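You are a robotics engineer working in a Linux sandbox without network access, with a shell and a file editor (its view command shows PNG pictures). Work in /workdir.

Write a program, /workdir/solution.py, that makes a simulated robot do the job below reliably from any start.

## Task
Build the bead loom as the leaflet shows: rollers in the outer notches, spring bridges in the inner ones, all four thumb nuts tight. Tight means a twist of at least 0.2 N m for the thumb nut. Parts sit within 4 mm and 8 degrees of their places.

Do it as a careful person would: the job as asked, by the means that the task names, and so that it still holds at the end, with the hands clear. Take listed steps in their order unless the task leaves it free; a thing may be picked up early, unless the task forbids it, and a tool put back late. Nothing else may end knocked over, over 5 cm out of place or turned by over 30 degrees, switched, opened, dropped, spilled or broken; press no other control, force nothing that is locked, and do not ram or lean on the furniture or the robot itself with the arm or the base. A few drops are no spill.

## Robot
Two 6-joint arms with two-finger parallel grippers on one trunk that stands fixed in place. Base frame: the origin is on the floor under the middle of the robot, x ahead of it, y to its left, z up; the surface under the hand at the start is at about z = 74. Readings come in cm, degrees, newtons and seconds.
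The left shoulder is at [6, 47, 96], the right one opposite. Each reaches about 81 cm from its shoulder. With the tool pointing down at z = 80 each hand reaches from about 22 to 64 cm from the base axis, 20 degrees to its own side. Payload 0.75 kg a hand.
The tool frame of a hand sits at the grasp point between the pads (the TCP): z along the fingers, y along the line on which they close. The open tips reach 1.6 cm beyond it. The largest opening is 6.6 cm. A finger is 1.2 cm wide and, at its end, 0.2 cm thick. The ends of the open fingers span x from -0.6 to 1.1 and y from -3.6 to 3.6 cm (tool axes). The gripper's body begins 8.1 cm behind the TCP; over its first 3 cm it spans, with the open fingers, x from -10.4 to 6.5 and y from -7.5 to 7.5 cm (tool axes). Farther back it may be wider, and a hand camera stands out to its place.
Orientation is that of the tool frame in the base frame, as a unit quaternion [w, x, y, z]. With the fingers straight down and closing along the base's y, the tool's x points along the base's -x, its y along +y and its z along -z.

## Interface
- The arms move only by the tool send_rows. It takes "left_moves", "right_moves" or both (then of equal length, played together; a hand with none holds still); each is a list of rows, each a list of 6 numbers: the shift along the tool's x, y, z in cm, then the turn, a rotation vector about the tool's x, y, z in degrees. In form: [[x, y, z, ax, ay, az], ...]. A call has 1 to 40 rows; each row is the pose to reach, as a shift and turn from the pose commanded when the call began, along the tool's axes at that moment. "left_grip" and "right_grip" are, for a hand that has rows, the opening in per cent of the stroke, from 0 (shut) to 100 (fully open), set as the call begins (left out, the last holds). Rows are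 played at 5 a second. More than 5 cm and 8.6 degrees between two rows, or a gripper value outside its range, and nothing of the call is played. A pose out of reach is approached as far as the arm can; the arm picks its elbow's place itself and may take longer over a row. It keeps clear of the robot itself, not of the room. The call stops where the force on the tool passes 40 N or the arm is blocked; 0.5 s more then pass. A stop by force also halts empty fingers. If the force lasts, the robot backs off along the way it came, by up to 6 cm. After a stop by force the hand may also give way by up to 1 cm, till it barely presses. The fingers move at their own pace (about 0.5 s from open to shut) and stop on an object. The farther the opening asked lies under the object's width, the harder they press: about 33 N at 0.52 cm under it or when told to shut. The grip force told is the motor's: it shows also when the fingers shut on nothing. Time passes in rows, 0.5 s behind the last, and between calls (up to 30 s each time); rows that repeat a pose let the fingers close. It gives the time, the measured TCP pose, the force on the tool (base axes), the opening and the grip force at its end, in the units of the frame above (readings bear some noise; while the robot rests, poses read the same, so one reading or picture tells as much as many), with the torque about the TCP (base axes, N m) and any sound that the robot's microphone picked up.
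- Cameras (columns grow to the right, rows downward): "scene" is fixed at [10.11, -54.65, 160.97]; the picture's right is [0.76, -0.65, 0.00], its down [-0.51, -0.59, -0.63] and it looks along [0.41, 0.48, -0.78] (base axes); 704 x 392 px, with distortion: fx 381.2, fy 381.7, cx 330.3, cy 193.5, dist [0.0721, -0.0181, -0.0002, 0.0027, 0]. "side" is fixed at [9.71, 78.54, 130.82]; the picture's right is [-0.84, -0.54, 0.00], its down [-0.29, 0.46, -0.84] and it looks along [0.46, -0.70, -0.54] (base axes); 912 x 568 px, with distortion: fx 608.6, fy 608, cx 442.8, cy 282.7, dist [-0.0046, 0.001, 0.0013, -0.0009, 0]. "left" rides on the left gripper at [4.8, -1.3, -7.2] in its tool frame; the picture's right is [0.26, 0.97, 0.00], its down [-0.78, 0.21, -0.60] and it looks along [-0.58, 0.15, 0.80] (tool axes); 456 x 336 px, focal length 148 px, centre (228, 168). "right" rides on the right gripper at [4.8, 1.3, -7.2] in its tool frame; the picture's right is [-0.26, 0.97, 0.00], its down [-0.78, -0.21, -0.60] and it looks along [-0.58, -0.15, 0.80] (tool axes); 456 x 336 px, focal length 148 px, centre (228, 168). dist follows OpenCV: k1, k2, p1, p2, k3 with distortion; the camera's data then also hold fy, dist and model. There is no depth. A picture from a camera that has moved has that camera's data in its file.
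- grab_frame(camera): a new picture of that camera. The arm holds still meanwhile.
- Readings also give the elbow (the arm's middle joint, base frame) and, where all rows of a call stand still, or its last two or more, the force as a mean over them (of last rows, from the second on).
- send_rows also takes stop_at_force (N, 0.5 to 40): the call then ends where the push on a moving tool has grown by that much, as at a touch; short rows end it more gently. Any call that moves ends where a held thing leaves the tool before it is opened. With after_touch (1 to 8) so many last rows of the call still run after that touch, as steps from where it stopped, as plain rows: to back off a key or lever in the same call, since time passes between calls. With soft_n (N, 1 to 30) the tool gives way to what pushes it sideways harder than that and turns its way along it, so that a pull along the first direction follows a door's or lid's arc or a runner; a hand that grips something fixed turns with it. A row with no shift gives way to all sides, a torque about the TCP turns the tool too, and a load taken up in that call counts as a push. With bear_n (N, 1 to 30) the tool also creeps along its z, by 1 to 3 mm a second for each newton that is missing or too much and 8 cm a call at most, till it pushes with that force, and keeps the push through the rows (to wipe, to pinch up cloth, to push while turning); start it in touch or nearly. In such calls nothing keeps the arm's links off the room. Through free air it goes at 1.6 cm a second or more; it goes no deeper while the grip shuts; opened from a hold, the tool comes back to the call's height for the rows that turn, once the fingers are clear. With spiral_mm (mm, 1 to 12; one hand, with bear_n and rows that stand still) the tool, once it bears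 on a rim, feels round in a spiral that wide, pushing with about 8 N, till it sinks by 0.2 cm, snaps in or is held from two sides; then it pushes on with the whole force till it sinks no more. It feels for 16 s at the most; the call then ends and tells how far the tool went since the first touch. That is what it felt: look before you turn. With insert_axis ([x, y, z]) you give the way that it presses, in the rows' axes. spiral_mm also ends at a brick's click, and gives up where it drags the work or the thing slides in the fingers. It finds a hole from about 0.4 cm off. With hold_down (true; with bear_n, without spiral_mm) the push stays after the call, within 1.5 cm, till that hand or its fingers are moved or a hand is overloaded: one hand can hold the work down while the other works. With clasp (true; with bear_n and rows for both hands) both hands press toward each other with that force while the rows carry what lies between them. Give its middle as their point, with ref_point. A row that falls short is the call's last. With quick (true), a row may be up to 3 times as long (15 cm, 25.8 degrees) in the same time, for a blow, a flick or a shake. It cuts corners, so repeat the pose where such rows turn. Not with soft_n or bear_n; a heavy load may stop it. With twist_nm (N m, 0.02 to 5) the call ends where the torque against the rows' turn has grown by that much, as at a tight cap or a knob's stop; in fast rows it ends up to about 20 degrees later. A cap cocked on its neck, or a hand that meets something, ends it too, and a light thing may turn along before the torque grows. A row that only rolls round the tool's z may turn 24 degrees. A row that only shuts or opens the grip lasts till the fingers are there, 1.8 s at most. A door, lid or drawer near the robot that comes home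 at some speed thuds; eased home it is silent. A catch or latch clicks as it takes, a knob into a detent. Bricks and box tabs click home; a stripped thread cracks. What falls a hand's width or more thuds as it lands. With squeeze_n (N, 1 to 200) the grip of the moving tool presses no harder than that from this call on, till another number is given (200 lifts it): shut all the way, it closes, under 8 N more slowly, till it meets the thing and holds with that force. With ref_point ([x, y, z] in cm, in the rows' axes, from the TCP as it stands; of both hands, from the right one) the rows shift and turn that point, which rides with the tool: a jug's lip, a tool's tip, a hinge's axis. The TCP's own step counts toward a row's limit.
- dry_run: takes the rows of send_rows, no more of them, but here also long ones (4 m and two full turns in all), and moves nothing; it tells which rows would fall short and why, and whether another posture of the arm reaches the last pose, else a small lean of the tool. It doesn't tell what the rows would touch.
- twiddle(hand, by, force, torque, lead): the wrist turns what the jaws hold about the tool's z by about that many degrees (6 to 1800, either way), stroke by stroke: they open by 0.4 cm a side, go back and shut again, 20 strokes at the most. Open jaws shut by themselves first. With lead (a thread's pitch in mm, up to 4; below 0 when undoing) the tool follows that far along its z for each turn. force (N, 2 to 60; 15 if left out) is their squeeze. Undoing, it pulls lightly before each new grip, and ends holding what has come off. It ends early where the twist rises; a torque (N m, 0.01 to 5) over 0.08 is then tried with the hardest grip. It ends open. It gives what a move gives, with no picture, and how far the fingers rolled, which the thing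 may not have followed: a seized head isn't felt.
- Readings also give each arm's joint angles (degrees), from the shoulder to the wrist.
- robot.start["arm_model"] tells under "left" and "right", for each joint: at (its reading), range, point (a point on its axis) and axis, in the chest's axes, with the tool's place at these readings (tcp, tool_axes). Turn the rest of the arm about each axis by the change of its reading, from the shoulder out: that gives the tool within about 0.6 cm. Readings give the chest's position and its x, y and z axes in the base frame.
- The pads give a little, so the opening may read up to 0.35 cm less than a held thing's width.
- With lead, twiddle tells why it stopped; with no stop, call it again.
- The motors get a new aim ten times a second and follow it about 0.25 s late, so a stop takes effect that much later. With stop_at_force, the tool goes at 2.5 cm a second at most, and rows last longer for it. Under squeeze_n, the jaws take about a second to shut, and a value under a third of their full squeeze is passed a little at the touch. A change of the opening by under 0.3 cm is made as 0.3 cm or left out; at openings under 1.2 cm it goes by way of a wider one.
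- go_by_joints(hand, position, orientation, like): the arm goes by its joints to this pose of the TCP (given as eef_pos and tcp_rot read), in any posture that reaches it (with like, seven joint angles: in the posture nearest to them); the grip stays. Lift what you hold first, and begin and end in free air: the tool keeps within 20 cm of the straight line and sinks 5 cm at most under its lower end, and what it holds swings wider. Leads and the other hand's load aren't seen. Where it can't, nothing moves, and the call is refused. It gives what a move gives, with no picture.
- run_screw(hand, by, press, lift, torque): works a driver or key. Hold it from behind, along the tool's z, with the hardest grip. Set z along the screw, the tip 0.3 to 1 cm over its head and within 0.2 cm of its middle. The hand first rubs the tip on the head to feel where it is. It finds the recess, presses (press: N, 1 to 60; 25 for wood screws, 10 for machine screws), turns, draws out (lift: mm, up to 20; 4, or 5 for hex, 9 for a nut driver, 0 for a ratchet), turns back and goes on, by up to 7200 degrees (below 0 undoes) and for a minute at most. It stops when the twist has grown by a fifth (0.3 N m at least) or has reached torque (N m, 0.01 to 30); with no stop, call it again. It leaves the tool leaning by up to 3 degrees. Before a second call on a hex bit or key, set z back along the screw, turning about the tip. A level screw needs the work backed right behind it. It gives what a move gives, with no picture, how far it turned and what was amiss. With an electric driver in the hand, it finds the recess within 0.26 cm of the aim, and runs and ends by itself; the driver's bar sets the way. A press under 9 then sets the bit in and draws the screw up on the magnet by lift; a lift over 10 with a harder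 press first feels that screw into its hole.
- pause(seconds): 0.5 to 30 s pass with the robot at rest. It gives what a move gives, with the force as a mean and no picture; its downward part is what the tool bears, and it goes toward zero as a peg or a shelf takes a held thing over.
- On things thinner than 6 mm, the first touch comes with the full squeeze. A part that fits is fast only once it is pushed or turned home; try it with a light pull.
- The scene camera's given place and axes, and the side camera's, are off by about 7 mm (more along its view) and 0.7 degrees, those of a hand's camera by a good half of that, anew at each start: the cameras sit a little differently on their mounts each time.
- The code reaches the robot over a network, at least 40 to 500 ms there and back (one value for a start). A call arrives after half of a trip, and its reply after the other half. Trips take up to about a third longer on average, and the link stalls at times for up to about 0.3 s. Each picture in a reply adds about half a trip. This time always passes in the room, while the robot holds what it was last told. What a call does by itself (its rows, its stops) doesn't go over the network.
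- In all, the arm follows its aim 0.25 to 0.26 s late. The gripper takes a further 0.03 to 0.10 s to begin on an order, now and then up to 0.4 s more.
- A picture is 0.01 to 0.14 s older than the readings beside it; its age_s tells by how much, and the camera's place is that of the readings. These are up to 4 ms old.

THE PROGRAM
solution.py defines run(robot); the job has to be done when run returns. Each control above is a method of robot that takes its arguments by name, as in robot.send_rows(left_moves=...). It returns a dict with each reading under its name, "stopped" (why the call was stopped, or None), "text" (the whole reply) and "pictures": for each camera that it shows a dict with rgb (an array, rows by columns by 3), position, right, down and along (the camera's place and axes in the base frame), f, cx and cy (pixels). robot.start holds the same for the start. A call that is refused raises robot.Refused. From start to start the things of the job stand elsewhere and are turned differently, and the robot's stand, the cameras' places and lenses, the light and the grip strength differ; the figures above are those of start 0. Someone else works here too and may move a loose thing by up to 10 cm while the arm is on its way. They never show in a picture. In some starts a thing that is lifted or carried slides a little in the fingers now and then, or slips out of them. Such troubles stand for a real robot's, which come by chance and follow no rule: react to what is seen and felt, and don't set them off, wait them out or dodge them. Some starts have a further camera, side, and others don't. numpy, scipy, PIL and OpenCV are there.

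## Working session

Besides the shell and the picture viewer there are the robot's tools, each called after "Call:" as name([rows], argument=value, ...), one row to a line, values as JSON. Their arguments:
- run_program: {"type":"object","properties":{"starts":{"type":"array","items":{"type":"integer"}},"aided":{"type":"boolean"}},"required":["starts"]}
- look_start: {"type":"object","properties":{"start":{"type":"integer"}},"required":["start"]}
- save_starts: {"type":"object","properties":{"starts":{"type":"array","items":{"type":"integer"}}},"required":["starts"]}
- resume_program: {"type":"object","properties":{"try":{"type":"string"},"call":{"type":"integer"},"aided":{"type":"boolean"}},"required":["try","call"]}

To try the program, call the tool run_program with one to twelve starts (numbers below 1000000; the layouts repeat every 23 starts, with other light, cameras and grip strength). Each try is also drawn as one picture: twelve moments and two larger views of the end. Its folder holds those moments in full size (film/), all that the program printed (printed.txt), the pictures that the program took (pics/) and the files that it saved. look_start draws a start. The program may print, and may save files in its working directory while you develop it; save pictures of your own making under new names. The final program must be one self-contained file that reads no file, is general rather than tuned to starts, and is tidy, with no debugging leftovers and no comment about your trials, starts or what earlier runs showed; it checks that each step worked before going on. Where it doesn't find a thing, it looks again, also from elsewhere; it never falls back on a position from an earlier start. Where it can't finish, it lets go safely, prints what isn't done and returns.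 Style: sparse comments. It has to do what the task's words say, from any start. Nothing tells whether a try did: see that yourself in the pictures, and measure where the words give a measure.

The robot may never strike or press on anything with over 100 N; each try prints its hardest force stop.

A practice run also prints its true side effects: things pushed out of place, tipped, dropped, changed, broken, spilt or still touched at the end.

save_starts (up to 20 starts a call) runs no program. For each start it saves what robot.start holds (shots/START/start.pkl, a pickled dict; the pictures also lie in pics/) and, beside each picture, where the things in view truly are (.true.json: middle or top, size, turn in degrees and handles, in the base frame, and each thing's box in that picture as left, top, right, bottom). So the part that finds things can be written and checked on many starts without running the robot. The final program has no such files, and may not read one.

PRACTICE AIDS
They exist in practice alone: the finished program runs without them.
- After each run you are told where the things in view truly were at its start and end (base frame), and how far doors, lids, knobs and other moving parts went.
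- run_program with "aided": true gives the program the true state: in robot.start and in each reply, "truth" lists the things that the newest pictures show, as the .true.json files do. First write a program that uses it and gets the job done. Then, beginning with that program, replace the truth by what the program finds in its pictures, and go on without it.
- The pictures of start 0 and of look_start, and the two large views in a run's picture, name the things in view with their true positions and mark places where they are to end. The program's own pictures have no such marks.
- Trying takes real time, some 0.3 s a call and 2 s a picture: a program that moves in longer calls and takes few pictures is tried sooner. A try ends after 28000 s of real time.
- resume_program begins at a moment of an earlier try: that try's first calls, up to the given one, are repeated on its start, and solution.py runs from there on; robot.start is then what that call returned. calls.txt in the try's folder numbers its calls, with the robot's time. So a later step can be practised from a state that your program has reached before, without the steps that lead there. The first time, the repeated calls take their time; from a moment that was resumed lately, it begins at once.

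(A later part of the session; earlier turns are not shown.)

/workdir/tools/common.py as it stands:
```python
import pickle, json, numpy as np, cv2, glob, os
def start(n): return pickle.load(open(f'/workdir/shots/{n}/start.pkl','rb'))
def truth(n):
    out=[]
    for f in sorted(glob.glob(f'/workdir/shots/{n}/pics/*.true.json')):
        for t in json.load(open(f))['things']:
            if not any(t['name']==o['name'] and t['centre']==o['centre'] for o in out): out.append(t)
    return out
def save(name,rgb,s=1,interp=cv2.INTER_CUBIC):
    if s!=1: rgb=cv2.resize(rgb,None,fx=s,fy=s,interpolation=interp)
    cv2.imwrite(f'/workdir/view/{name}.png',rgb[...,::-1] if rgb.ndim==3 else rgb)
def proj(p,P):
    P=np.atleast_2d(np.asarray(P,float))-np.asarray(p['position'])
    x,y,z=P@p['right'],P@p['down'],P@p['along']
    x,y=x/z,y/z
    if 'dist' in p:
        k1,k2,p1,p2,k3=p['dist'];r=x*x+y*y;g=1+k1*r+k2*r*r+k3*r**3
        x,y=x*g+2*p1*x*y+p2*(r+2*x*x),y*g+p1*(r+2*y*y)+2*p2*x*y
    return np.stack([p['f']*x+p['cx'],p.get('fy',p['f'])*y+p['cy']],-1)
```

```bash
cd /workdir && cat tools/off.py tools/lib.py tools/label1.py tools/train.py tools/sv4.py; ls data nets runs; du -sh runs data shots
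```

```text
"""offline job from a run's log"""
import os; os.environ.setdefault('OPENBLAS_NUM_THREADS','1')
from lib import *
for f in sorted(glob.glob('/workdir/src/[h-y]_*.py')): exec(compile(open(f).read(),f,'exec'))
WEIGHTS=open(os.environ.get('NET','/workdir/nets/net.txt')).read()
def load(d):
    log=pickle.load(open(d+'/log.pkl','rb'))
    for e in log:
        if isinstance(e['pic']['rgb'],bytes): e['pic']['rgb']=cv2.imdecode(np.frombuffer(e['pic']['rgb'],np.uint8),1)
    return log
class Fake:
    def __init__(s,st): s.start=st
def job_of(log,i=0):
    return Job(Fake(log[i]['state']))
def view_of(J,e,fitted=True):
    arm=J.arms[e['cam']=='right'];J.link.state=dict(e['state'])
    if 'mount' in e: arm.mount,arm.slack=e['mount'],e['slack']
    v=View(e['pic'],arm,arm.reading(),arm.read('opening'),J.segment(e['pic']['rgb']));v.e=e
    if fitted and 'tool' in e: v.tool=e['tool']
    return v
def bodies_of(e): return [Body(k,T) for k,T,_ in e['bodies']]
def scene_of(J,es):
    """the logged scene of these survey entries"""
    S=Scene.__new__(Scene);S.views=[view_of(J,e) for e in es];B=bodies_of(es[-1]);S.base,S.mats,S.parts=B[0],B[1:3],B[3:]
    for b,(k,T,st) in zip(B,es[-1]['bodies']):
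        if st=='seat':
            b.on,b.T=S.base,inv(S.base.T)@T;min([s for s in J.seats if s.kind==k],key=lambda s:gap(s.T,b.T)[0]).part=b
    S.map_clutter();J.scene=S;return S
import os; os.environ.setdefault('OPENBLAS_NUM_THREADS','1')
import sys,time
from common import *
for f in sorted(glob.glob('/workdir/src/[a-g]_*.py')): exec(compile(open(f).read(),f,'exec'))
np.set_printoptions(precision=2,suppress=True,linewidth=200)
from scipy.spatial import ConvexHull
SHAPES['leaflet']=Shape([block((0, 0.2), 21.0, (0, 29.8))], step=1.0)
KIND={'loom base':'base','loom cheek':'cheek','warp roller':'roller','spring bridge':'bridge','clamp bar':'bar','thumb nut':'nut'}
def finger_pieces(o):
    out=[]
    def sec(z,a,b,s,t=None):
        L=1.6-z;t=min(.16+.42*L,2.3) if t is None else t
        return [[x,s*(o/2+y),z] for x in(a,b) for y in(.096*L,t)]
    for s in SIGNS:
        for pc in[[(1.6,-.146,.828),(-.3,-.817,1.216)],[(-.3,-.817,.22),(-5.2,-2.55,-1.55),(-5.7,-2.4,-1.7)],[(-.3,.22,1.216),(-4.,1.03,1.97)],[(-4.,1.03,1.97),(-4.3,1.07,2.15),(-5.0,1.9,3.1),(-5.7,1.8,3.1)],[(-5.55,-1.8,1.8),(-9,-1.8,1.8)]]:
            out.append(np.array(sum([sec(z,a,b,s) for z,a,b in pc],[])))
    return out
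UV=np.stack(np.meshgrid(np.arange(456.),np.arange(336.)),-1)
def finger_depth(M,o,f=148.1):
    D=(np.concatenate([(UV-[228,168])/f,np.ones((336,456,1))],-1).reshape(-1,3)@M[:3,:3].T).astype('f');e=M[:3,3];best=np.full(len(D),np.inf,'f');lo=100*456
    for V in finger_pieces(o):
        eq=np.unique(ConvexHull(V).equations.round(5),axis=0).astype('f');den=D[lo:]@eq[:,:3].T;num=-(eq[:,:3]@e+eq[:,3]).astype('f');den[abs(den)<1e-7]=1e-7;t=num/den
        t0=np.where(den<0,t,0).max(1);t1=np.where(den>0,t,np.inf).min(1);best[lo:]=np.where(t0<t1,np.minimum(best[lo:],t0),best[lo:])
    return best.reshape(336,456)
def overlay(v,bodies,s=3,gamma=1):
    im=cv2.resize((255*(v.rgb/255)**gamma).astype(np.uint8),None,fx=s,fy=s,interpolation=cv2.INTER_CUBIC)
    for b in bodies:
        P,u,n,l,rim=v.edges(b,bodies);c=v.clear[u[:,1].astype(int),u[:,0].astype(int)]>.5
        for (x,y),r in zip(((u+.5)*s-.5)[c],rim[c]): cv2.circle(im,(int(round(x)),int(round(y))),0 if s<3 else 1,(0,255,0) if r else (0,255,255),-1)
    return im
def render(v,bodies):
    depth=np.full((336,456),np.inf);idx=np.full((336,456),-1);eye=v.camera()[:3,3]
    for i,b in enumerate(bodies):
        T=b.pose(v);u,z=v.project(apply(T,list(itertools.product(*zip(b.shape.low,b.shape.high)))))
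        if z.max()<1: continue
        x0,y0=np.clip(u.min(0)-2,0,[456,336]).astype(int);x1,y1=np.clip(u.max(0)+3,0,[456,336]).astype(int)
        if z.min()<1: x0,y0,x1,y1=0,0,456,336
        if x1<=x0 or y1<=y0: continue
        t=b.shape.hit(apply(inv(T),eye),v.rays(UV[y0:y1,x0:x1].reshape(-1,2))@T[:3,:3]).reshape(y1-y0,x1-x0);m=t<depth[y0:y1,x0:x1]
        depth[y0:y1,x0:x1][m]=t[m];idx[y0:y1,x0:x1][m]=i
    return idx,depth
def mosaic(ims,n):
    ims=list(ims);ims+=[np.zeros_like(ims[0])]*(-len(ims)%n);return np.vstack([np.hstack(ims[i:i+n]) for i in range(0,len(ims),n)])
def finger_masks(M,o,f=148.1):
    """depth of the exact lower finger, mask of the rough whole"""
    def one(pcs):
        D=(np.concatenate([(UV-[228,168])/f,np.ones((336,456,1))],-1).reshape(-1,3)@M[:3,:3].T).astype('f');e=M[:3,3];best=np.full(len(D),np.inf,'f');lo=90*456
        for V in pcs:
            eq=np.unique(ConvexHull(V).equations.round(5),axis=0).astype('f');den=D[lo:]@eq[:,:3].T;num=-(eq[:,:3]@e+eq[:,3]).astype('f');den[abs(den)<1e-7]=1e-7;t=num/den
            t0=np.where(den<0,t,0).max(1);t1=np.where(den>0,t,np.inf).min(1);best[lo:]=np.where(t0<t1,np.minimum(best[lo:],t0),best[lo:])
        return best.reshape(336,456)
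    P=finger_pieces(o);a=one([P[0],P[2],P[5],P[7]]);return a,one([P[i] for i in(1,3,4,6,8,9)])
_fm={}
PAL=np.array([[0,0,0],[120,90,40],[40,60,200],[255,255,255],[255,160,0],[200,0,0],[0,220,0],[0,220,220],[255,0,255],[255,255,0],[110,110,110]]+[[60,0,80]]*245,np.uint8)
def make_label(v,bodies,doubt=()):
    idx,depth=render(v,bodies);rgb=cv2.GaussianBlur(v.rgb,(0,0),1.2)
    lab=np.array([CLASS[b.kind] for b in bodies]+[0],np.uint8)[idx]
    mats=[b for b in bodies if b.kind=='mat'];front=min(m.T[0,3] for m in mats)-11.8-12;by=np.mean([m.T[1,3] for m in mats])
    D=v.rays(UV);e=v.camera()[:3,3];t=(74-e[2])/np.minimum(D[...,2],-1e-3);P=e+t[...,None]*D
    key=(v.arm.mount.tobytes(),round(v.opening*20))
    if key not in _fm:
        if len(_fm)>40:_fm.clear()
        _fm[key]=finger_masks(v.arm.mount,v.opening)
    fa,fb=_fm[key];rough=np.isfinite(fb).astype(np.uint8);wide=cv2.dilate(rough,np.ones((19,19)))>0;core=cv2.erode(rough,np.ones((13,13)))>0
    on=(P[...,0]>front+2)&(P[...,0]<front+62)&(abs(P[...,1]-by)<62);s=(rgb[...,0]-rgb[...,2])/(rgb[...,0]+rgb[...,2]+20)
    m=on&(idx<0)&~wide&~np.isfinite(fa)&(P[...,0]<front+38)&(abs(P[...,1]-by)<40);med=np.median(s[m]) if m.sum()>300 else .33
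    free=idx<0;lab[free]=255;lab[free&(s<.42*med)]=0;lab[free&on&(s>.66*med)]=1;lab[free&(P[...,0]<front-3)]=0
    for p,r in doubt:
        u,z=v.project(np.array([p]));dist=np.linalg.norm(np.cross(unit(D),p-e),axis=-1);lab[(dist<r)&(D@(p-e)>0)]=255
    tip=fa<depth+.15;dark=np.median(rgb[core|tip].reshape(-1,3).max(1))
    big=np.isin(lab,(2,3,4))&(rgb.max(2)<dark*1.15)&(s<.35*med)&(lab!=2);lab[cv2.erode(big.astype(np.uint8),np.ones((3,3)))>0]=255
    grey=(s<.45*med)&(rgb.max(2)<dark*1.5+8);near=~(depth<cv2.erode(np.minimum(fb,99).astype('f'),np.ones((19,19)))-.3)
    lab[wide&near&(grey|(rough>0))]=255;lab[near&(core&(rgb.max(2)<dark*2.2+15)|(rough>0)&grey)]=10;lab[tip]=10
    return lab
def show_label(rgb,lab):
    c=PAL[lab];out=(rgb*.55+c*.45).astype(np.uint8);return out
from label0 import *
def job(d):
    arms,views,bodies=reload(d);ims=[];labs=[];first=views[0].e['truth'];log=pickle.load(open(d+'/log.pkl','rb'));first=log[0]['truth']
    nuts=[b for b in bodies if b.kind=='nut'];n4=[b for b in nuts if not any(np.linalg.norm(b.centre()-t['centre'])<.6 for t in first)]
    doubt=[(b.centre(),2.0) for b in n4];moved=set()
    for v in views:
        for t in v.e['truth']:
            if not any(t['name']==o['name'] and np.linalg.norm(np.subtract(t['centre'],o['centre']))<.25 for o in first) and not any(np.linalg.norm(b.centre()-t['centre'])<1.5 for b in n4): moved.add((t['name'],tuple(t['centre'])))
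        dd=list(doubt);bs=list(bodies)
        for name,c in moved:
            dd.append((np.array(c),SHAPES[KIND[name]].radius+.5))
            dd+=[(b.centre(),b.shape.radius+.4) for b in bodies if b.kind==KIND[name] and np.linalg.norm(b.centre()-c)<11]
        ims.append(v.e['pic']['rgb']);labs.append(make_label(v,bs,dd))
    np.savez_compressed('/workdir/data/'+os.path.basename(d)+'.npz',rgb=np.array(ims),lab=np.array(labs));print(d,len(ims),moved,len(n4),flush=True)
if __name__=='__main__':
    from multiprocessing import Pool
    cv2.setNumThreads(1)
    with Pool(2) as P: P.map(job,sys.argv[1:],1)
# python3 train.py steps lr out [init]
from lib import *
from scipy.linalg.blas import sgemm
from concurrent.futures import ThreadPoolExecutor
cv2.setNumThreads(1);f32=np.float32;NC=len(CLASSES)
def init(rng):
    P=[]
    for i,(k,m,n) in enumerate(LAYERS):
        g=.4 if (k==3 and m==n) else .5 if i>=10 else 1
        P+=[(rng.normal(0,g*np.sqrt(2/(k*k*m)),(k,k,m,n))).astype(f32),np.zeros(n,f32)]
    return P
def fold(x): N,h,w,c=x.shape;return x.reshape(N,h//2,2,w//2,2,c).swapaxes(2,3).reshape(N,h//2,w//2,4*c)
def unfold(x): N,h,w,c=x.shape;return x.reshape(N,h,w,2,2,c//4).swapaxes(2,3).reshape(N,2*h,2*w,c//4)
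def padded(x,d):
    N,h,w,c=x.shape;p=np.zeros((N,h+2*d,w+2*d,c),f32);p[:,d:-d,d:-d]=x;return p
def corr(p,K,d):
    N,H,W,c=p.shape;n=K.shape[-1];F=p.reshape(-1,c);o=d*W+d;M=len(F)-2*o;out=np.empty((len(F),n),f32);B=2048;tmp=np.empty((B,n),f32)
    offs=[i*d*W+j*d for i in range(3) for j in range(3)];K=K.reshape(9,c,n)
    for s in range(0,M,B):
        e=min(M,s+B);acc=out[o+s:o+e];np.matmul(F[s:e],K[0],out=acc);t=tmp[:e-s]
        for k in range(1,9): np.matmul(F[s+offs[k]:e+offs[k]],K[k],out=t);acc+=t
    return out.reshape(N,H,W,n)[:,d:-d,d:-d]
class Net:
    def __init__(s,P): s.P=P
    def conv(s,x,relu,d=1):
        i=s.i;s.i+=2;K,b=s.P[i],s.P[i+1]
        if len(K)==1: p=x;y=(x.reshape(-1,x.shape[-1])@K[0,0]).reshape(*x.shape[:3],-1);y+=b
        else: p=padded(x,d);y=corr(p,K,d)+b
        if relu: np.maximum(y,0,out=y)
        def back(g,need=True):
            if relu: g=g*(y>0)
            G=g.reshape(-1,g.shape[-1]);s.G[i+1]=np.ones(len(G),f32)@G
            if len(K)==1: s.G[i]=(p.reshape(len(G),-1).T@G)[None,None];return (G@K[0,0].T).reshape(p.shape)
            q=padded(g,d);W=p.shape[2];F=p.reshape(-1,p.shape[-1]);Q=q.reshape(len(F),-1);o=d*W+d;M=len(F)-2*o;acc=np.zeros(K.shape,f32)
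            for a in range(0,M,1024):
                e=min(M,a+1024)
                for u in range(3):
                    for v in range(3): k=u*d*W+v*d;acc[u,v]+=F[a+k:e+k].T@Q[o+a:o+e]
            s.G[i]=acc
            if need: return corr(q,np.ascontiguousarray(K[::-1,::-1].swapaxes(2,3)),d)
        return y,back
    def run(s,x,lab=None,wt=None):
        s.i=0;s.G=[None]*len(s.P);sk=[];T=[]
        for l in range(3):
            a,b1=s.conv(fold(x),1);r,b2=s.conv(a,1);x=a+r;sk.append(x);T.append((b1,b2))
        x,bd=s.conv(fold(x),1);mid=[]
        for d in(1,2,4): r,b=s.conv(x,1,d);x=x+r;mid.append(b)
        U=[]
        for k in sk[::-1]:
            y,b1=s.conv(x,0);x=k+np.array([cv2.resize(m,k.shape[2:0:-1]) for m in y]);r,b2=s.conv(x,1);x=x+r;U.append((b1,b2))
        y,bo=s.conv(x,0);N,h,w,_=y.shape;z=np.ascontiguousarray(y.reshape(-1,NC).T);z-=z.max(0);np.exp(z,out=z);z/=z.sum(0)
        if lab is None: return unfold(z.T.reshape(N,h,w,-1))
        L=fold(lab[...,None]).ravel();Wt=fold(wt[...,None]).ravel()*(L<NC);L=np.minimum(L,NC-1);ix=np.arange(len(L));p=z[L,ix];Wt=(Wt/len(L)).astype(f32)
        loss=-(Wt*np.log(p+1e-9)).sum();z[L,ix]-=1;z*=Wt;g=bo(np.ascontiguousarray(z.T).reshape(y.shape));gs=[]
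        for b1,b2 in U[::-1]:
            g=g+b2(g);gs.append(g);k=np.array([.25,.75,.75,.25],f32)
            g=b1(np.array([cv2.sepFilter2D(m,-1,k,k,anchor=(1,1),borderType=cv2.BORDER_REPLICATE)[::2,::2] for m in g]))
        for b in mid[::-1]: g=g+b(g)
        g=unfold(bd(g))
        for l in(2,1,0):
            g=g+gs[l];g=g+T[l][1](g);g=T[l][0](g,l>0) if l==0 else unfold(T[l][0](g))
        return loss,s.G
def prep(rgb):
    x=np.log(rgb+f32(12));g=x.mean(-1,keepdims=True);return (1.5*(g-4.6)+4*(x-g)).astype(f32)
def pack(P,levels=40):
    out=b''
    for K,b in zip(P[::2],P[1::2]):
        sc=np.maximum(np.abs(K).max((0,1,2))/127,K.std((0,1,2))/(levels/5)).astype(np.float16);sc=np.maximum(sc,np.float16(1e-4));out+=sc.tobytes()+b.astype(np.float16).tobytes()+np.clip(np.round(K/sc.astype(f32)),-127,127).astype(np.int8).tobytes()
    c=zlib.compressobj(9,strategy=zlib.Z_HUFFMAN_ONLY);return base64.b85encode(c.compress(out)+c.flush()).decode()
CW,CH=224,160
def sample_one(rng,D):
    R,L=D[rng.choice(len(D),p=PW)];i=rng.integers(len(R));rgb,lab=np.array(R[i]),np.array(L[i])
    if rng.random()<PASTE:
        for _ in range(rng.integers(1,6)):
            j=int(np.clip(i+rng.integers(-8,9),0,len(R)-1));c=rng.integers(5,10);n,cc,st,cen=cv2.connectedComponentsWithStats((L[j]==c).astype(np.uint8))
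            if n<2: continue
            k=1+st[1:,4].argmax();tg=np.argwhere(lab[::4,::4]==4)*4 if rng.random()<.6 else []
            y,x=tg[rng.integers(len(tg))] if len(tg) else (rng.uniform(20,220),rng.uniform(100,356))
            M=cv2.getRotationMatrix2D(tuple(cen[k]),rng.uniform(0,360),rng.uniform(.8,1.6));M[:,2]+=np.array([x,y])-cen[k]
            m=cv2.warpAffine((cc==k).astype(f32),M,(456,336))*((lab!=10)&(lab!=255));rgb=(rgb*(1-m[...,None])+m[...,None]*cv2.warpAffine(np.array(R[j]),M,(456,336))).astype(np.uint8);lab[m>.5]=c
    r=rng.random();pts=np.argwhere(lab[::3,::3]==rng.integers(5,10))*3 if r<.6 else []
    c=pts[rng.integers(len(pts))][::-1]+rng.uniform(-1,1,2)*[80,55] if len(pts) else np.array([rng.uniform(90,366),rng.uniform(60,270) if r>.85 else rng.uniform(60,160)])
    c=np.clip(c,[90,60],[366,276]);plain=rng.random()<.4
    if plain: M=np.array([[1.,0,0],[0,1,0]]);c=np.clip(c,[CW/2,CH/2],[456-CW/2,336-CH/2]).round()
    else: M=cv2.getRotationMatrix2D(tuple(map(float,c)),rng.normal(0,12) if rng.random()<.7 else rng.uniform(0,360),np.exp(rng.uniform(-.25,.35)))
    M[:,2]+=np.array([CW/2,CH/2])-c
    im=cv2.warpAffine(rgb,M,(CW,CH),flags=cv2.INTER_CUBIC,borderMode=cv2.BORDER_REPLICATE).astype(f32);lb=cv2.warpAffine(lab,M,(CW,CH),flags=cv2.INTER_NEAREST,borderValue=255)
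    if rng.random()<.5: im,lb=im[:,::-1],lb[:,::-1]
    if rng.random()<.4: im=cv2.GaussianBlur(im,(0,0),rng.uniform(.4,1.1))
    g=im.mean(2,keepdims=True);im=np.maximum(g+(im-g)*f32(np.exp(rng.normal(0,.13))),0)
    t=rng.normal(0,.05);im=255*(im/255)**f32(np.exp(rng.normal(0,.1)))*(np.exp(rng.normal(0,.2)+rng.normal(0,.025,3)+[t,0,-t])).astype(f32)
    if rng.random()<.3: im=im*np.exp(cv2.resize(rng.normal(0,.15,(4,5)).astype(f32),(CW,CH),interpolation=cv2.INTER_CUBIC))[...,None]
    if rng.random()<.5: im=im+rng.standard_normal(im.shape,f32)*f32(rng.uniform(0,5))
    lb=np.ascontiguousarray(lb);part=((lb>=5)&(lb<=9)).astype(np.uint8);k=np.ones((5,5));edge=(cv2.dilate(lb,k)!=cv2.erode(lb,k))&(cv2.dilate(lb,k)<255)
    return prep(np.clip(im,0,255)),lb,(1+3*cv2.dilate(part,np.ones((9,9)))+2*edge).astype(f32)
def load_data(files):
    D=[]
    for f in files:
        c=f[:-4]
        if not os.path.exists(c+'_r.npy') or os.path.getmtime(c+'_r.npy')<os.path.getmtime(f): d=np.load(f);np.save(c+'_r.npy',d['rgb']);np.save(c+'_l.npy',d['lab'])
        D.append((np.load(c+'_r.npy',mmap_mode='r'),np.load(c+'_l.npy',mmap_mode='r')))
    return D
def iou(P,D,n=20):
    C=np.zeros((NC,NC))
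    for R,L in D:
        for i in range(0,len(R),max(1,len(R)//n)):
            p=Net(P).run(prep(np.pad(R[i],[(0,0),(0,8),(0,0)],'edge'))[None])[0,:,:456].argmax(-1);m=L[i]<NC;C+=np.bincount(L[i][m].astype(int)*NC+p[m],minlength=NC*NC).reshape(NC,NC)
    return np.diag(C)/(C.sum(0)+C.sum(1)-np.diag(C)+1)
if __name__=='__main__':
    steps,lr,out=int(sys.argv[1]),float(sys.argv[2]),sys.argv[3];rng=np.random.default_rng();P=pickle.load(open(sys.argv[4],'rb')) if len(sys.argv)>4 else init(rng)
    fs=sorted(glob.glob('/workdir/data/*.npz'));val=[f for f in fs if any(v in f for v in os.environ.get('VAL','006_start20').split(','))];D=load_data([f for f in fs if f not in val]);V=load_data(val)
    PW=np.array([len(r) for r,_ in D],float)**.5;PW/=PW.sum();PASTE=float(os.environ.get('PASTE',.3));NT=int(os.environ.get('NT',2))
    m=[np.zeros_like(p) for p in P];v=[np.zeros_like(p) for p in P];rngs=rng.spawn(NT);pool=ThreadPoolExecutor(NT);t0=time.time();run=0
    def work(r):
        S=[sample_one(r,D) for _ in range(6//NT)];return Net(P).run(*[np.array(a) for a in zip(*S)])
    for t in range(1,steps+1):
        res=list(pool.map(work,rngs));G=[sum(g)/NT for g in zip(*[r[1] for r in res])];run+=sum(r[0] for r in res)/NT
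        nrm=np.sqrt(sum((g*g).sum() for g in G));avg=nrm if t==1 else .98*avg+.02*min(nrm,3*avg);k=f32(min(1,1.5*avg/nrm));a=lr*min(1,t/150)*min(1,(1-t/steps)/.6+.01)
        for p,g,mm,vv in zip(P,G,m,v):
            g=g*k;mm+=.1*(g-mm);vv+=.01*(g*g-vv);p-=f32(a)*(mm/f32(1-.9**t)/(np.sqrt(vv/f32(1-.99**t))+1e-8)+(.03*p if p.ndim>1 else 0))
        if t%1000==0 or t==steps or t==20:
            print(t,'%.0fs loss %.3f'%(time.time()-t0,run/(t%1000 or 1000)),iou(P,V) if V else '',flush=True);run=0;pickle.dump(P,open(out,'wb'))
    open(out+'.txt','w').write(pack(P))
"""sv4.py run n1,n2.. [scale] : overlay of logged bodies"""
from off import *
log=load('../runs/'+sys.argv[1]);J=job_of(log);ims=[];s=int(sys.argv[3]) if len(sys.argv)>3 else 2
crop=[int(a) for a in sys.argv[4].split(',')] if len(sys.argv)>4 else [0,0,456,336]
for n in map(int,sys.argv[2].split(',')):
    e=min(log,key=lambda e:abs(e['n']-n));v=view_of(J,e);cut=lambda im:im[crop[1]*s:crop[3]*s,crop[0]*s:crop[2]*s]
    mode=os.environ.get('M','o')
    if 'r' in mode: ims.append(cut(overlay(v,[],s,.7)))
    if 'o' in mode: ims.append(cut(overlay(v,bodies_of(e) if e.get('bodies') else [],s,.7)))
    if 'n' in mode: ims.append(cut(cv2.resize(show_label(e['pic']['rgb'],v.prob.argmax(0)),None,fx=s,fy=s,interpolation=0)))
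save('a',mosaic(ims,int(os.environ.get('C',2))))
data:
005_start2.npz
005_start2_l.npy
005_start2_r.npy
005_start4.npz
005_start4_l.npy
005_start4_r.npy
005_start6.npz
005_start6_l.npy
005_start6_r.npy
006_start0.npz
006_start0_l.npy
006_start0_r.npy
006_start11.npz
006_start11_l.npy
006_start11_r.npy
006_start12.npz
006_start12_l.npy
006_start12_r.npy
006_start13.npz
006_start13_l.npy
006_start13_r.npy
006_start18.npz
006_start18_l.npy
006_start18_r.npy
006_start20.npz
006_start20_l.npy
006_start20_r.npy
006_start22.npz
006_start22_l.npy
006_start22_r.npy
006_start3.npz
006_start3_l.npy
006_start3_r.npy
006_start7.npz
006_start7_l.npy
006_start7_r.npy
006_start8.npz
006_start8_l.npy
006_start8_r.npy

nets:
n1.pkl
n1.pkl.txt
net.txt

runs:
003_start6
004_start0
005_start2
005_start4
005_start6
006_start0
006_start11
006_start12
006_start13
006_start18
006_start20
006_start22
006_start3
006_start7
006_start8
007_start0
007_start4
008_start1
008_start5
008_start9
009_start1
009_start5
010_start1
010_start5
011_start1
011_start4
011_start9
012_start1
012_start21
012_start4
012_start9
1.1G	runs
616M	data
152M	shots
```

```bash
cd /workdir && cat tools/label0.py | head -110; ls runs/012_start21; tail -60 runs/012_start21/dev.txt | cut -c1-260
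```

```text
# bootstrap: fit a logged aided run using truth + colour rules
from lib import *
import lib0, fitcams
from scipy.optimize import least_squares
def rule_prob(rgb,fm):
    f=cv2.GaussianBlur(rgb,(0,0),.8).astype('f')+4;P=[np.zeros((336,456),'f')]*len(CLASSES);r,g,b=f.transpose(2,0,1)
    P[CLASS['finger']]=fm.astype('f');P[CLASS['mat']]=((b/r>.9)&(b/g>.85)&(g/r>.95)&(g/r<1.6)&(g>35)&~fm).astype('f')
    return P
def darkish(rgb):
    f=cv2.GaussianBlur(rgb,(0,0),1).astype('f');s=(f[...,0]-f[...,2])/(f[...,0]+f[...,2]+20);g=f.max(2)
    ref=np.percentile(g[:120],70);sw=np.percentile(s[:200],85);return (g<.62*ref)&(abs(s)<.55*sw)
def load(d):
    log=[e for e in pickle.load(open(d+'/log.pkl','rb')) if e['cam'] in('left','right')];arms={};views=[]
    for h in('left','right'):
        es=[e for e in log if e['cam']==h];a=arms[h]=Chain(es[0]['state'],h);vs=[]
        for e in es:
            o=e['state'][h+'_opening'];v=View(e['pic'],a,reading_of(e['state'],h),o,rule_prob(e['pic']['rgb'],darkish(e['pic']['rgb'])));v.e=e;vs.append(v)
        op=[v for v in vs if v.opening>6.4];med=np.median([v.rgb.mean(2) for v in op],0);ref=np.median(med[:110]);dk=np.clip((.8*ref-med)/(.3*ref),0,1).astype('f')
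        for v in op: v.prob[-1]=dk
        a.mount=find_mount(sorted([v for v in vs if v.opening>1],key=lambda v:-v.opening)[:14],given_mount(es[0]['pic'],vs[0].reading));cache={}
        for v in vs:
            k=round(v.opening,1)
            if k not in cache: cache[k]=np.isfinite(finger_depth(a.mount,v.opening))
            v.prob=rule_prob(v.e['pic']['rgb'],cache[k]);v.clear=cv2.erode(1-v.prob[-1],np.ones((5,5)))
        views+=vs
    return log,arms,views
def grid_mean(views,fn,z,s=.5,x=(18,90),y=(-70,70)):
    G=np.stack(np.meshgrid(np.arange(*x,s),np.arange(*y,s),[z],indexing='ij'),-1)[:,:,0];num=den=0
    for v in views:
        u,dz=v.project(G);w=v.inside(u,dz)*sample(v.clear,u)/np.maximum(dz,12)**2*144;val=sample(fn(v),u);num=num+(w if val.ndim==2 else w[...,None])*val;den=den+w
    return G,num/(den+.02 if num.ndim==2 else den[...,None]+1e-6)
def hyps(t):
    k=KIND[t['name']];S=SHAPES[k];yaw=t['yaw']+(90 if k in('roller','bridge') else 0);R=rot(Z*yaw);tl=t['tilt'];Rs=[R]
    if k=='roller':
        h=t['foot_top_z'][1]-t['foot_top_z'][0];Rs=[R] if h<3.2 and (tl<3 or tl>14 or t['centre'][2]<75.2) else [R@rot(Y*s*min(tl,11)) for s in SIGNS]
        if tl>14: Rs+=[rot(Z*a)@R for a in range(15,180,15)]
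    elif tl>1:
        Rs=[rot(heading(a)*tl)@R for a in range(0,360,15)]
        if k=='nut': Rs=[rot(heading(a)*tl) for a in range(0,360,15)]
    return k,[pose(np.array(t['centre'])-R@S.middle,R) for R in Rs]
def near_views(views,p,n):
    sc=[]
    for v in views:
        u,z=v.project(p[None]);sc.append(np.linalg.norm(p-v.camera()[:3,3]) if v.inside(u,z,10)[0] and sample(v.clear,u[None]+np.array([[0,0],[8,0],[-8,0],[0,8]])[None])[0].min()>.5 else 1e3)
    return [views[i] for i in np.argsort(sc)[:n] if sc[i]<1e3]
def solve(d):
    log,arms,views=load(d);cams=dict(zip(map(id,log),map(fitcams.job,log))) if not os.path.exists(d+'/cams.pkl') else dict(zip(map(id,log),pickle.load(open(d+'/cams.pkl','rb'))))
    for a in arms.values():
        D=[(v,cams[id(v.e)][0]@inv(a.mount)) for v in views if v.arm is a and cams[id(v.e)][1]>200 and cams[id(v.e)][2]>.27]
        a.slack=least_squares(lambda s:np.r_[np.concatenate([offset(a.true(v.reading,s),T,[4,0,8])/VIEW_PLAY for v,T in D]),s/Chain.SLACK],a.slack,loss='cauchy',f_scale=2).x
    for v in views: v.tool=v.arm.true(v.reading)
    tr=log[0]['truth'];sure=[];pri={};unsure=[]
    for t in tr:
        k,H=hyps(t)
        if len(H)==1: b=Body(k,H[0]);sure.append(b);pri[b]=(H[0],[.04,.04,.03,.2,.2,.4] if k!='roller' else [.04,.04,.04,1,1,.5],np.eye(3))
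        else: unsure.append((k,H))
    adjust(views,sure,pri,[4,4,3,3],calibrate=True)
    G,m=grid_mean(views,lambda v:v.prob[CLASS['mat']],74.8);sc=cv2.blur(m.astype('f'),(41,47));by=sure[0].T[1,3];mats=[]
    for s in SIGNS:
        i=np.unravel_index((sc*((G[...,1]-by)*s>15)*((G[...,1]-by)*s<42)*(G[...,0]>35)*(G[...,0]<62)).argmax(),sc.shape);b=Body('mat',pose([*G[i][:2],74]));mats.append(b);pri[b]=(b.T,[1,1,.01,.02,.02,2],np.eye(3))
    adjust(views,mats,{b:pri[b] for b in mats},[8,6,5],scene=sure+mats,play=0)
    sure+=mats
    for v in views: v.prob[CLASS['mat']]=v.prob[0]
    adjust(views,sure,pri,[4,3,3,2],calibrate=True)
    def pick(k,H,sp):
        vs=near_views(views,apply(H[0],SHAPES[k].middle),6);res=[]
        for T in H:
            b=Body(k,T);res.append((sum(v.support(b,sure)[0] for v in vs),b))
        out=[]
        for _,b in sorted(res,key=lambda r:-r[0])[:5]:
            adjust(vs,[b],{b:(b.T,sp,np.eye(3))},[3,2,2],scene=sure,play=0);s=np.sum([v.support(b,sure) for v in vs],0);out.append(((s[0]-.25*s[1])*(.75 if k=='nut' and len(H)>30 and angle(b.T[:3,2],Z)>15 else 1),s[0]/max(s[1],1),b))
        return max(out,key=lambda r:r[0])
    for k,H in unsure:
        s,q,b=pick(k,H,[.08]*3+[6]*3);sure.append(b);pri[b]=(b.T,[.08]*3+[4]*3,np.eye(3))
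    def brass(v):
        f=cv2.GaussianBlur(v.rgb,(0,0),1)+5;idx,_=render(v,[b for b in sure if b.kind!='mat']);l=np.log(f[...,1]**1.6/f[...,0]**.6/f[...,2]);t=np.median(l[:150][f[:150,:,0]>f[:150,:,2]*1.3])
        return (np.clip((l-t-.2)/.3,0,1)*(idx<0)*(f[...,0]>f[...,1]*.9)).astype('f')
    G,m=grid_mean(views,brass,75.5);sc=cv2.blur(m.astype('f'),(4,4))*(G[...,0]<66)*(abs(G[...,1]-by)<46)*(G[...,0]>mats[0].T[0,3]-23);i=np.unravel_index(sc.argmax(),sc.shape);c=G[i]
    H=[pose(c*[1,1,0]+[dx,dy,z]-R@SHAPES['nut'].middle,R) for dx in(-.4,0,.4) for dy in(-.4,0,.4) for z,R in [(74.7,np.eye(3)),(75.5,np.eye(3))]+[(z,rot(heading(a)*tl)) for z,tl in((75,35),(75.3,90)) for a in range(0,360,45)]]
    s,q,b=pick('nut',H,[.4]*3+[15]*3);print(d,'4th nut',b.centre(),round(sc[i],2),'q %.2f'%q,'tilt %.0f'%angle(b.T[:3,2],Z),[m.T[:2,3] for m in mats],[rotvec(m.T)[2].round(1) for m in mats]);sure.append(b);pri[b]=(b.T,[.2]*3+[8]*3,np.eye(3))
    adjust(views,sure,pri,[3,2,2],calibrate=True)
    for v in views:
        f=cv2.GaussianBlur(v.rgb,(0,0),.8);v.prob[CLASS['leaflet']]=((f.min(2)>110)&(f.min(2)>.68*f.max(2))&(f[...,0]>=f[...,2]*.97)).astype('f')
    vs=[v for v in views if v.tool[2,3]>87];best=[]
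    for dx,dy,yaw in itertools.product(np.arange(13,30,1.5),np.arange(-15,15.1,3),range(-20,21,4)):
        T=pose([mats[1].T[0,3]+dx,by+dy,74.1],rot(Z*yaw)@rot(Y*30));g=np.array([[0,y,z] for y in np.arange(-20,21,4) for z in(1,3)]+[[0,y,z] for y in(-20,20) for z in range(1,29,3)]);o=g+np.where(abs(g[:,1:2])==20,np.sign(g[:,1:2])*[0,2.5,0],[0,0,-4]);sc=0
        for v in vs[::3]:
            (a,za),(c,zc)=v.project(apply(T,g)),v.project(apply(T,o));ok=v.inside(a,za)&v.inside(c,zc);pr=v.prob[CLASS['leaflet']]
            sc+=((sample(pr,a[None])-sample(pr,c[None]))*sample(v.clear,a[None])*sample(v.clear,c[None])*ok).sum()
        best.append((sc,T))
    L=Body('leaflet',max(best,key=lambda r:r[0])[1]);adjust(views,[L],{L:(L.T,[2,2,.1,.2,1,4],np.eye(3))},[12,10,8,6,5,4,3,2],scene=sure,play=0);sure.append(L)
    s=np.sum([v.support(L,sure) for v in vs],0);print('   leaflet',L.T[:3,3]-[mats[1].T[0,3],by,0],'yaw %.1f lean %.1f q %.2f'%(np.degrees(np.arctan2(-L.T[0,1],L.T[1,1])),angle(L.T[:3,2],Z),s[0]/s[1]))
    pickle.dump(dict(bodies=[(b.kind,b.T) for b in sure],tools=[v.tool for v in views],mounts={h:a.mount for h,a in arms.items()},slack={h:a.slack for h,a in arms.items()}),open(d+'/fit.pkl','wb'))
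    E=np.array([offset(v.arm.true(v.reading),v.tool,[0,0,1.6]) for v in views]);print('   view resid',E.std(0))
def reload(d):
    log,arms,views=load(d);f=pickle.load(open(d+'/fit.pkl','rb'))
    for v,T in zip(views,f['tools']): v.tool=T;v.prob[CLASS['mat']]=v.prob[0]
    for h,a in arms.items(): a.slack=f['slack'][h];a.mount=f['mounts'][h]
    return arms,views,[Body(k,T) for k,T in f['bodies']]
if __name__=='__main__':
    from multiprocessing import Pool
    cv2.setNumThreads(1)
    with Pool(2) as P: P.map(solve,sys.argv[1:],1)
calls.txt
dev.txt
film
film.png
log.pkl
pics
printed.txt
solution.py
[570 936s] set_down [ 33.5 -26.5  74.8] [0. 0. 1.] tilt 6
[572 938s]   held [ 0.   -0.01  0.    0.02  0.08 -0.  ] support [38. 46.] open 2.44
[578 945s] inspect nut [ 33.3  -26.67  75.27] up [0.06 0.   1.  ] moved [0.23 3.32] fix [ 0.03  0.04  0.05 -0.24  0.22  0.01]
[578 945s] take right nut tilt 3 cost 0.0 w 2.54 q [ 38. -57. 114.  -4.  31. -19.]
[584 954s]   held [-0.08 -0.02 -0.11 -0.19  4.48  0.02] support [38. 48.] open 2.44
[584 954s] set_down [ 33.5 -26.5  74.8] [0. 0. 1.] tilt 4
[586 957s]   held [ 0.02 -0.02 -0.02 -0.38  1.32  0.04] support [38. 45.] open 2.44
[592 964s] inspect nut [ 33.4  -26.46  75.49] up [0. 0. 1.] moved [ 0.11 30.  ] fix [ 0.02  0.01  0.04 -0.28  0.25  0.06]
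[592 964s] take right nut tilt 0 cost 0.0 w 2.54 q [ 37. -56. 111.   0.  35.   7.]
[598 971s]   held [-0.13 -0.02  0.11 -0.05  4.28  0.01] support [39. 44.] open 2.41
[598 971s] set_down [ 33.5 -26.5  74.8] [0. 0. 1.] tilt 4
[600 973s]   held [-0.03 -0.01  0.05  0.11 -0.96 -0.01] support [38. 44.] open 2.41
[606 981s] inspect nut [ 33.39 -26.56  75.49] up [0. 0. 1.] moved [0.13 0.25] fix [ 0.03  0.04  0.06 -0.23  0.28  0.04]
[606 981s] take right nut tilt 0 cost 0.0 w 2.54 q [ 37. -56. 111.  -0.  35.   7.]
[612 987s]   held [-0.17 -0.03  0.13 -0.26  3.12  0.01] support [38. 43.] open 2.41
[615 992s]   held [ 0.02  0.01 -0.05 -0.06  0.54  0.  ] support [36. 40.] open 2.41
[616 994s]     above [0.05 0.01 1.93] F [0.7, 1.6, 1.7] M [-0.13, 0.08, 0.02]
[617 996s]     first [ 0.   -0.07  0.97] F [0.5, 1.6, 0.9] M [-0.12, 0.03, 0.02]
[618 996s]   held [ 0.01  0.   -0.01 -0.01  0.53  0.  ] support [28. 31.] open 2.41
[619 1038s]   > twiddle {'hand': 'right', 'by': 720, 'force': 15, 'torque': 0.3, 'lead': 0.8} | fingers rolled: 180.0 / strokes: 2 / stopped: the grip shut on nothing
[619 1038s]     twiddle [ 0.3  -0.37  1.58] F [-0.8, -0.2, 0.4] M [0.1, -0.09, 0.01]
[621 1040s]   > twiddle {'hand': 'right', 'by': 1800, 'force': 15, 'torque': 0.3, 'lead': 0.8} | fingers rolled: 0.0 / strokes: 0 / stopped: the jaws are shut, and hold nothing
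[621 1040s]     twiddle [ 0.3  -0.37  1.58] F [-0.4, -0.2, -0.1] M [0.12, -0.04, 0.03]
[623 1042s]   > twiddle {'hand': 'right', 'by': 1800, 'force': 15, 'torque': 0.3, 'lead': 0.8} | fingers rolled: 0.0 / strokes: 0 / stopped: the jaws are shut, and hold nothing
[623 1042s]     twiddle [ 0.3  -0.37  1.58] F [-0.9, 0.5, -0.2] M [0.07, -0.05, -0.01]
[625 1045s]   > twiddle {'hand': 'right', 'by': 1800, 'force': 15, 'torque': 0.3, 'lead': 0.8} | fingers rolled: 0.0 / strokes: 0 / stopped: the jaws are shut, and hold nothing
[625 1045s]     twiddle [ 0.3  -0.37  1.58] F [0.1, 0.2, 0.0] M [0.1, -0.06, -0.01]
[627 1047s]   > twiddle {'hand': 'right', 'by': 1800, 'force': 15, 'torque': 0.3, 'lead': 0.8} | fingers rolled: 0.0 / strokes: 0 / stopped: the jaws are shut, and hold nothing
[627 1047s]     twiddle [ 0.3  -0.37  1.58] F [0.6, -0.1, 0.4] M [0.12, -0.02, 0.02]
[629 1049s]   > twiddle {'hand': 'right', 'by': 1800, 'force': 15, 'torque': 0.3, 'lead': 0.8} | fingers rolled: 0.0 / strokes: 0 / stopped: the jaws are shut, and hold nothing
[629 1049s]     twiddle [ 0.3  -0.37  1.58] F [-0.5, -0.2, 1.6] M [0.08, -0.09, -0.01]
[631 1052s]   > twiddle {'hand': 'right', 'by': 1800, 'force': 15, 'torque': 0.3, 'lead': 0.8} | fingers rolled: 0.0 / strokes: 0 / stopped: the jaws are shut, and hold nothing
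[631 1052s]     twiddle [ 0.3  -0.37  1.58] F [-0.8, -0.2, 0.2] M [0.12, -0.02, -0.03]
[636 1056s] SEATED nut [ 0.06  0.14  0.2  -0.87  0.24 -0.01] [40. 46.] truth (array([-0.06, -0.03,  0.8 ]), 31.0, 0)
[640 1067s] inspect nut [32.02 16.03 74.7 ] up [0.14 0.55 0.83] moved [0.28 0.93] fix [ 0.04 -0.15  0.   -0.27  0.05 -0.19]
[640 1067s] take left nut tilt 34 cost 6.0 w 2.54 q [ -67.  -48.  109.   65.   36. -127.]
[649 1078s]   held [-0.04  0.02 -0.1  -0.13 -0.03 -0.  ] support [44. 47.] open 2.44
[653 1089s]   held [ 0.05 -0.   -0.05 -0.12  1.07  0.  ] support [38. 43.] open 2.44
[657 1093s]     above [0.14 0.12 1.9 ] F [-3.4, 3.9, -1.3] M [-0.07, -0.01, -0.01]
[658 1095s]     first [ 0.02 -0.09  1.29] F [-1.9, 1.5, 0.9] M [0.07, 0.03, -0.03]
[659 1099s]   > send_rows {'bear_n': 6, 'spiral_mm': 4} | the left tool went since the first touch: [-0.07, 0.06, -0.69] / stopped in row 2 (left hand): it sank and bears again, or is held from two sides; the commanded pose is now the measured one
[659 1099s]     spiral [-0.01 -0.15  0.44] F [-2.1, 3.5, 5.4] M [-0.05, -0.14, 0.01]
[660 1099s]   held [-0.02 -0.01 -0.01 -0.47 -0.28  0.01] support [32. 39.] open 2.41
[660 1099s]     seen [-0.03 -0.14  0.47] F [-2.1, 3.5, 5.4] M [-0.05, -0.14, 0.01]
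[661 1099s]   held [ 0.02  0.   -0.03 -0.1   3.26  0.01] support [33. 39.] open 2.41
[662 1179s]   > twiddle {'hand': 'left', 'by': 720, 'force': 15, 'torque': 0.3, 'lead': 0.8} | fingers rolled: 500.0 / strokes: 4 / stopped: the grip shut on nothing
[662 1179s]     twiddle [-0.42 -0.29  1.49] F [0.4, -0.7, 2.3] M [0.11, 0.07, -0.01]
[664 1181s]   > twiddle {'hand': 'left', 'by': 1800, 'force': 15, 'torque': 0.3, 'lead': 0.8} | fingers rolled: 0.0 / strokes: 0 / stopped: the jaws are shut, and hold nothing
[664 1181s]     twiddle [-0.42 -0.29  1.49] F [-0.3, -0.4, 0.7] M [0.12, 0.03, 0.0]
[666 1184s]   > twiddle {'hand': 'left', 'by': 1800, 'force': 15, 'torque': 0.3, 'lead': 0.8} | fingers rolled: 0.0 / strokes: 0 / stopped: the jaws are shut, and hold nothing
[666 1184s]     twiddle [-0.42 -0.29  1.49] F [0.9, -1.4, 0.9] M [0.13, 0.05, -0.01]
[668 1186s]   > twiddle {'hand': 'left', 'by': 1800, 'force': 15, 'torque': 0.3, 'lead': 0.8} | fingers rolled: 0.0 / strokes: 0 / stopped: the jaws are shut, and hold nothing
[668 1186s]     twiddle [-0.42 -0.29  1.49] F [0.4, -1.6, 1.4] M [0.1, 0.07, -0.03]
[670 1188s]   > twiddle {'hand': 'left', 'by': 1800, 'force': 15, 'torque': 0.3, 'lead': 0.8} | fingers rolled: 0.0 / strokes: 0 / stopped: the jaws are shut, and hold nothing
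[670 1188s]     twiddle [-0.42 -0.29  1.49] F [0.9, 0.3, 1.0] M [0.11, 0.04, -0.03]
[672 1191s]   > twiddle {'hand': 'left', 'by': 1800, 'force': 15, 'torque': 0.3, 'lead': 0.8} | fingers rolled: 0.0 / strokes: 0 / stopped: the jaws are shut, and hold nothing
[672 1191s]     twiddle [-0.42 -0.29  1.48] F [0.4, -0.7, 0.7] M [0.13, 0.04, -0.01]
[674 1193s]   > twiddle {'hand': 'left', 'by': 1800, 'force': 15, 'torque': 0.3, 'lead': 0.8} | fingers rolled: 0.0 / strokes: 0 / stopped: the jaws are shut, and hold nothing
[674 1193s]     twiddle [-0.42 -0.29  1.48] F [0.1, -0.8, 0.7] M [0.16, 0.08, -0.03]
[679 1198s] SEATED nut [0.02 0.01 0.14 0.4  0.37 0.  ] [35. 48.] truth (array([-0.03, -0.08,  0.7 ]), -31.0, 0)
```

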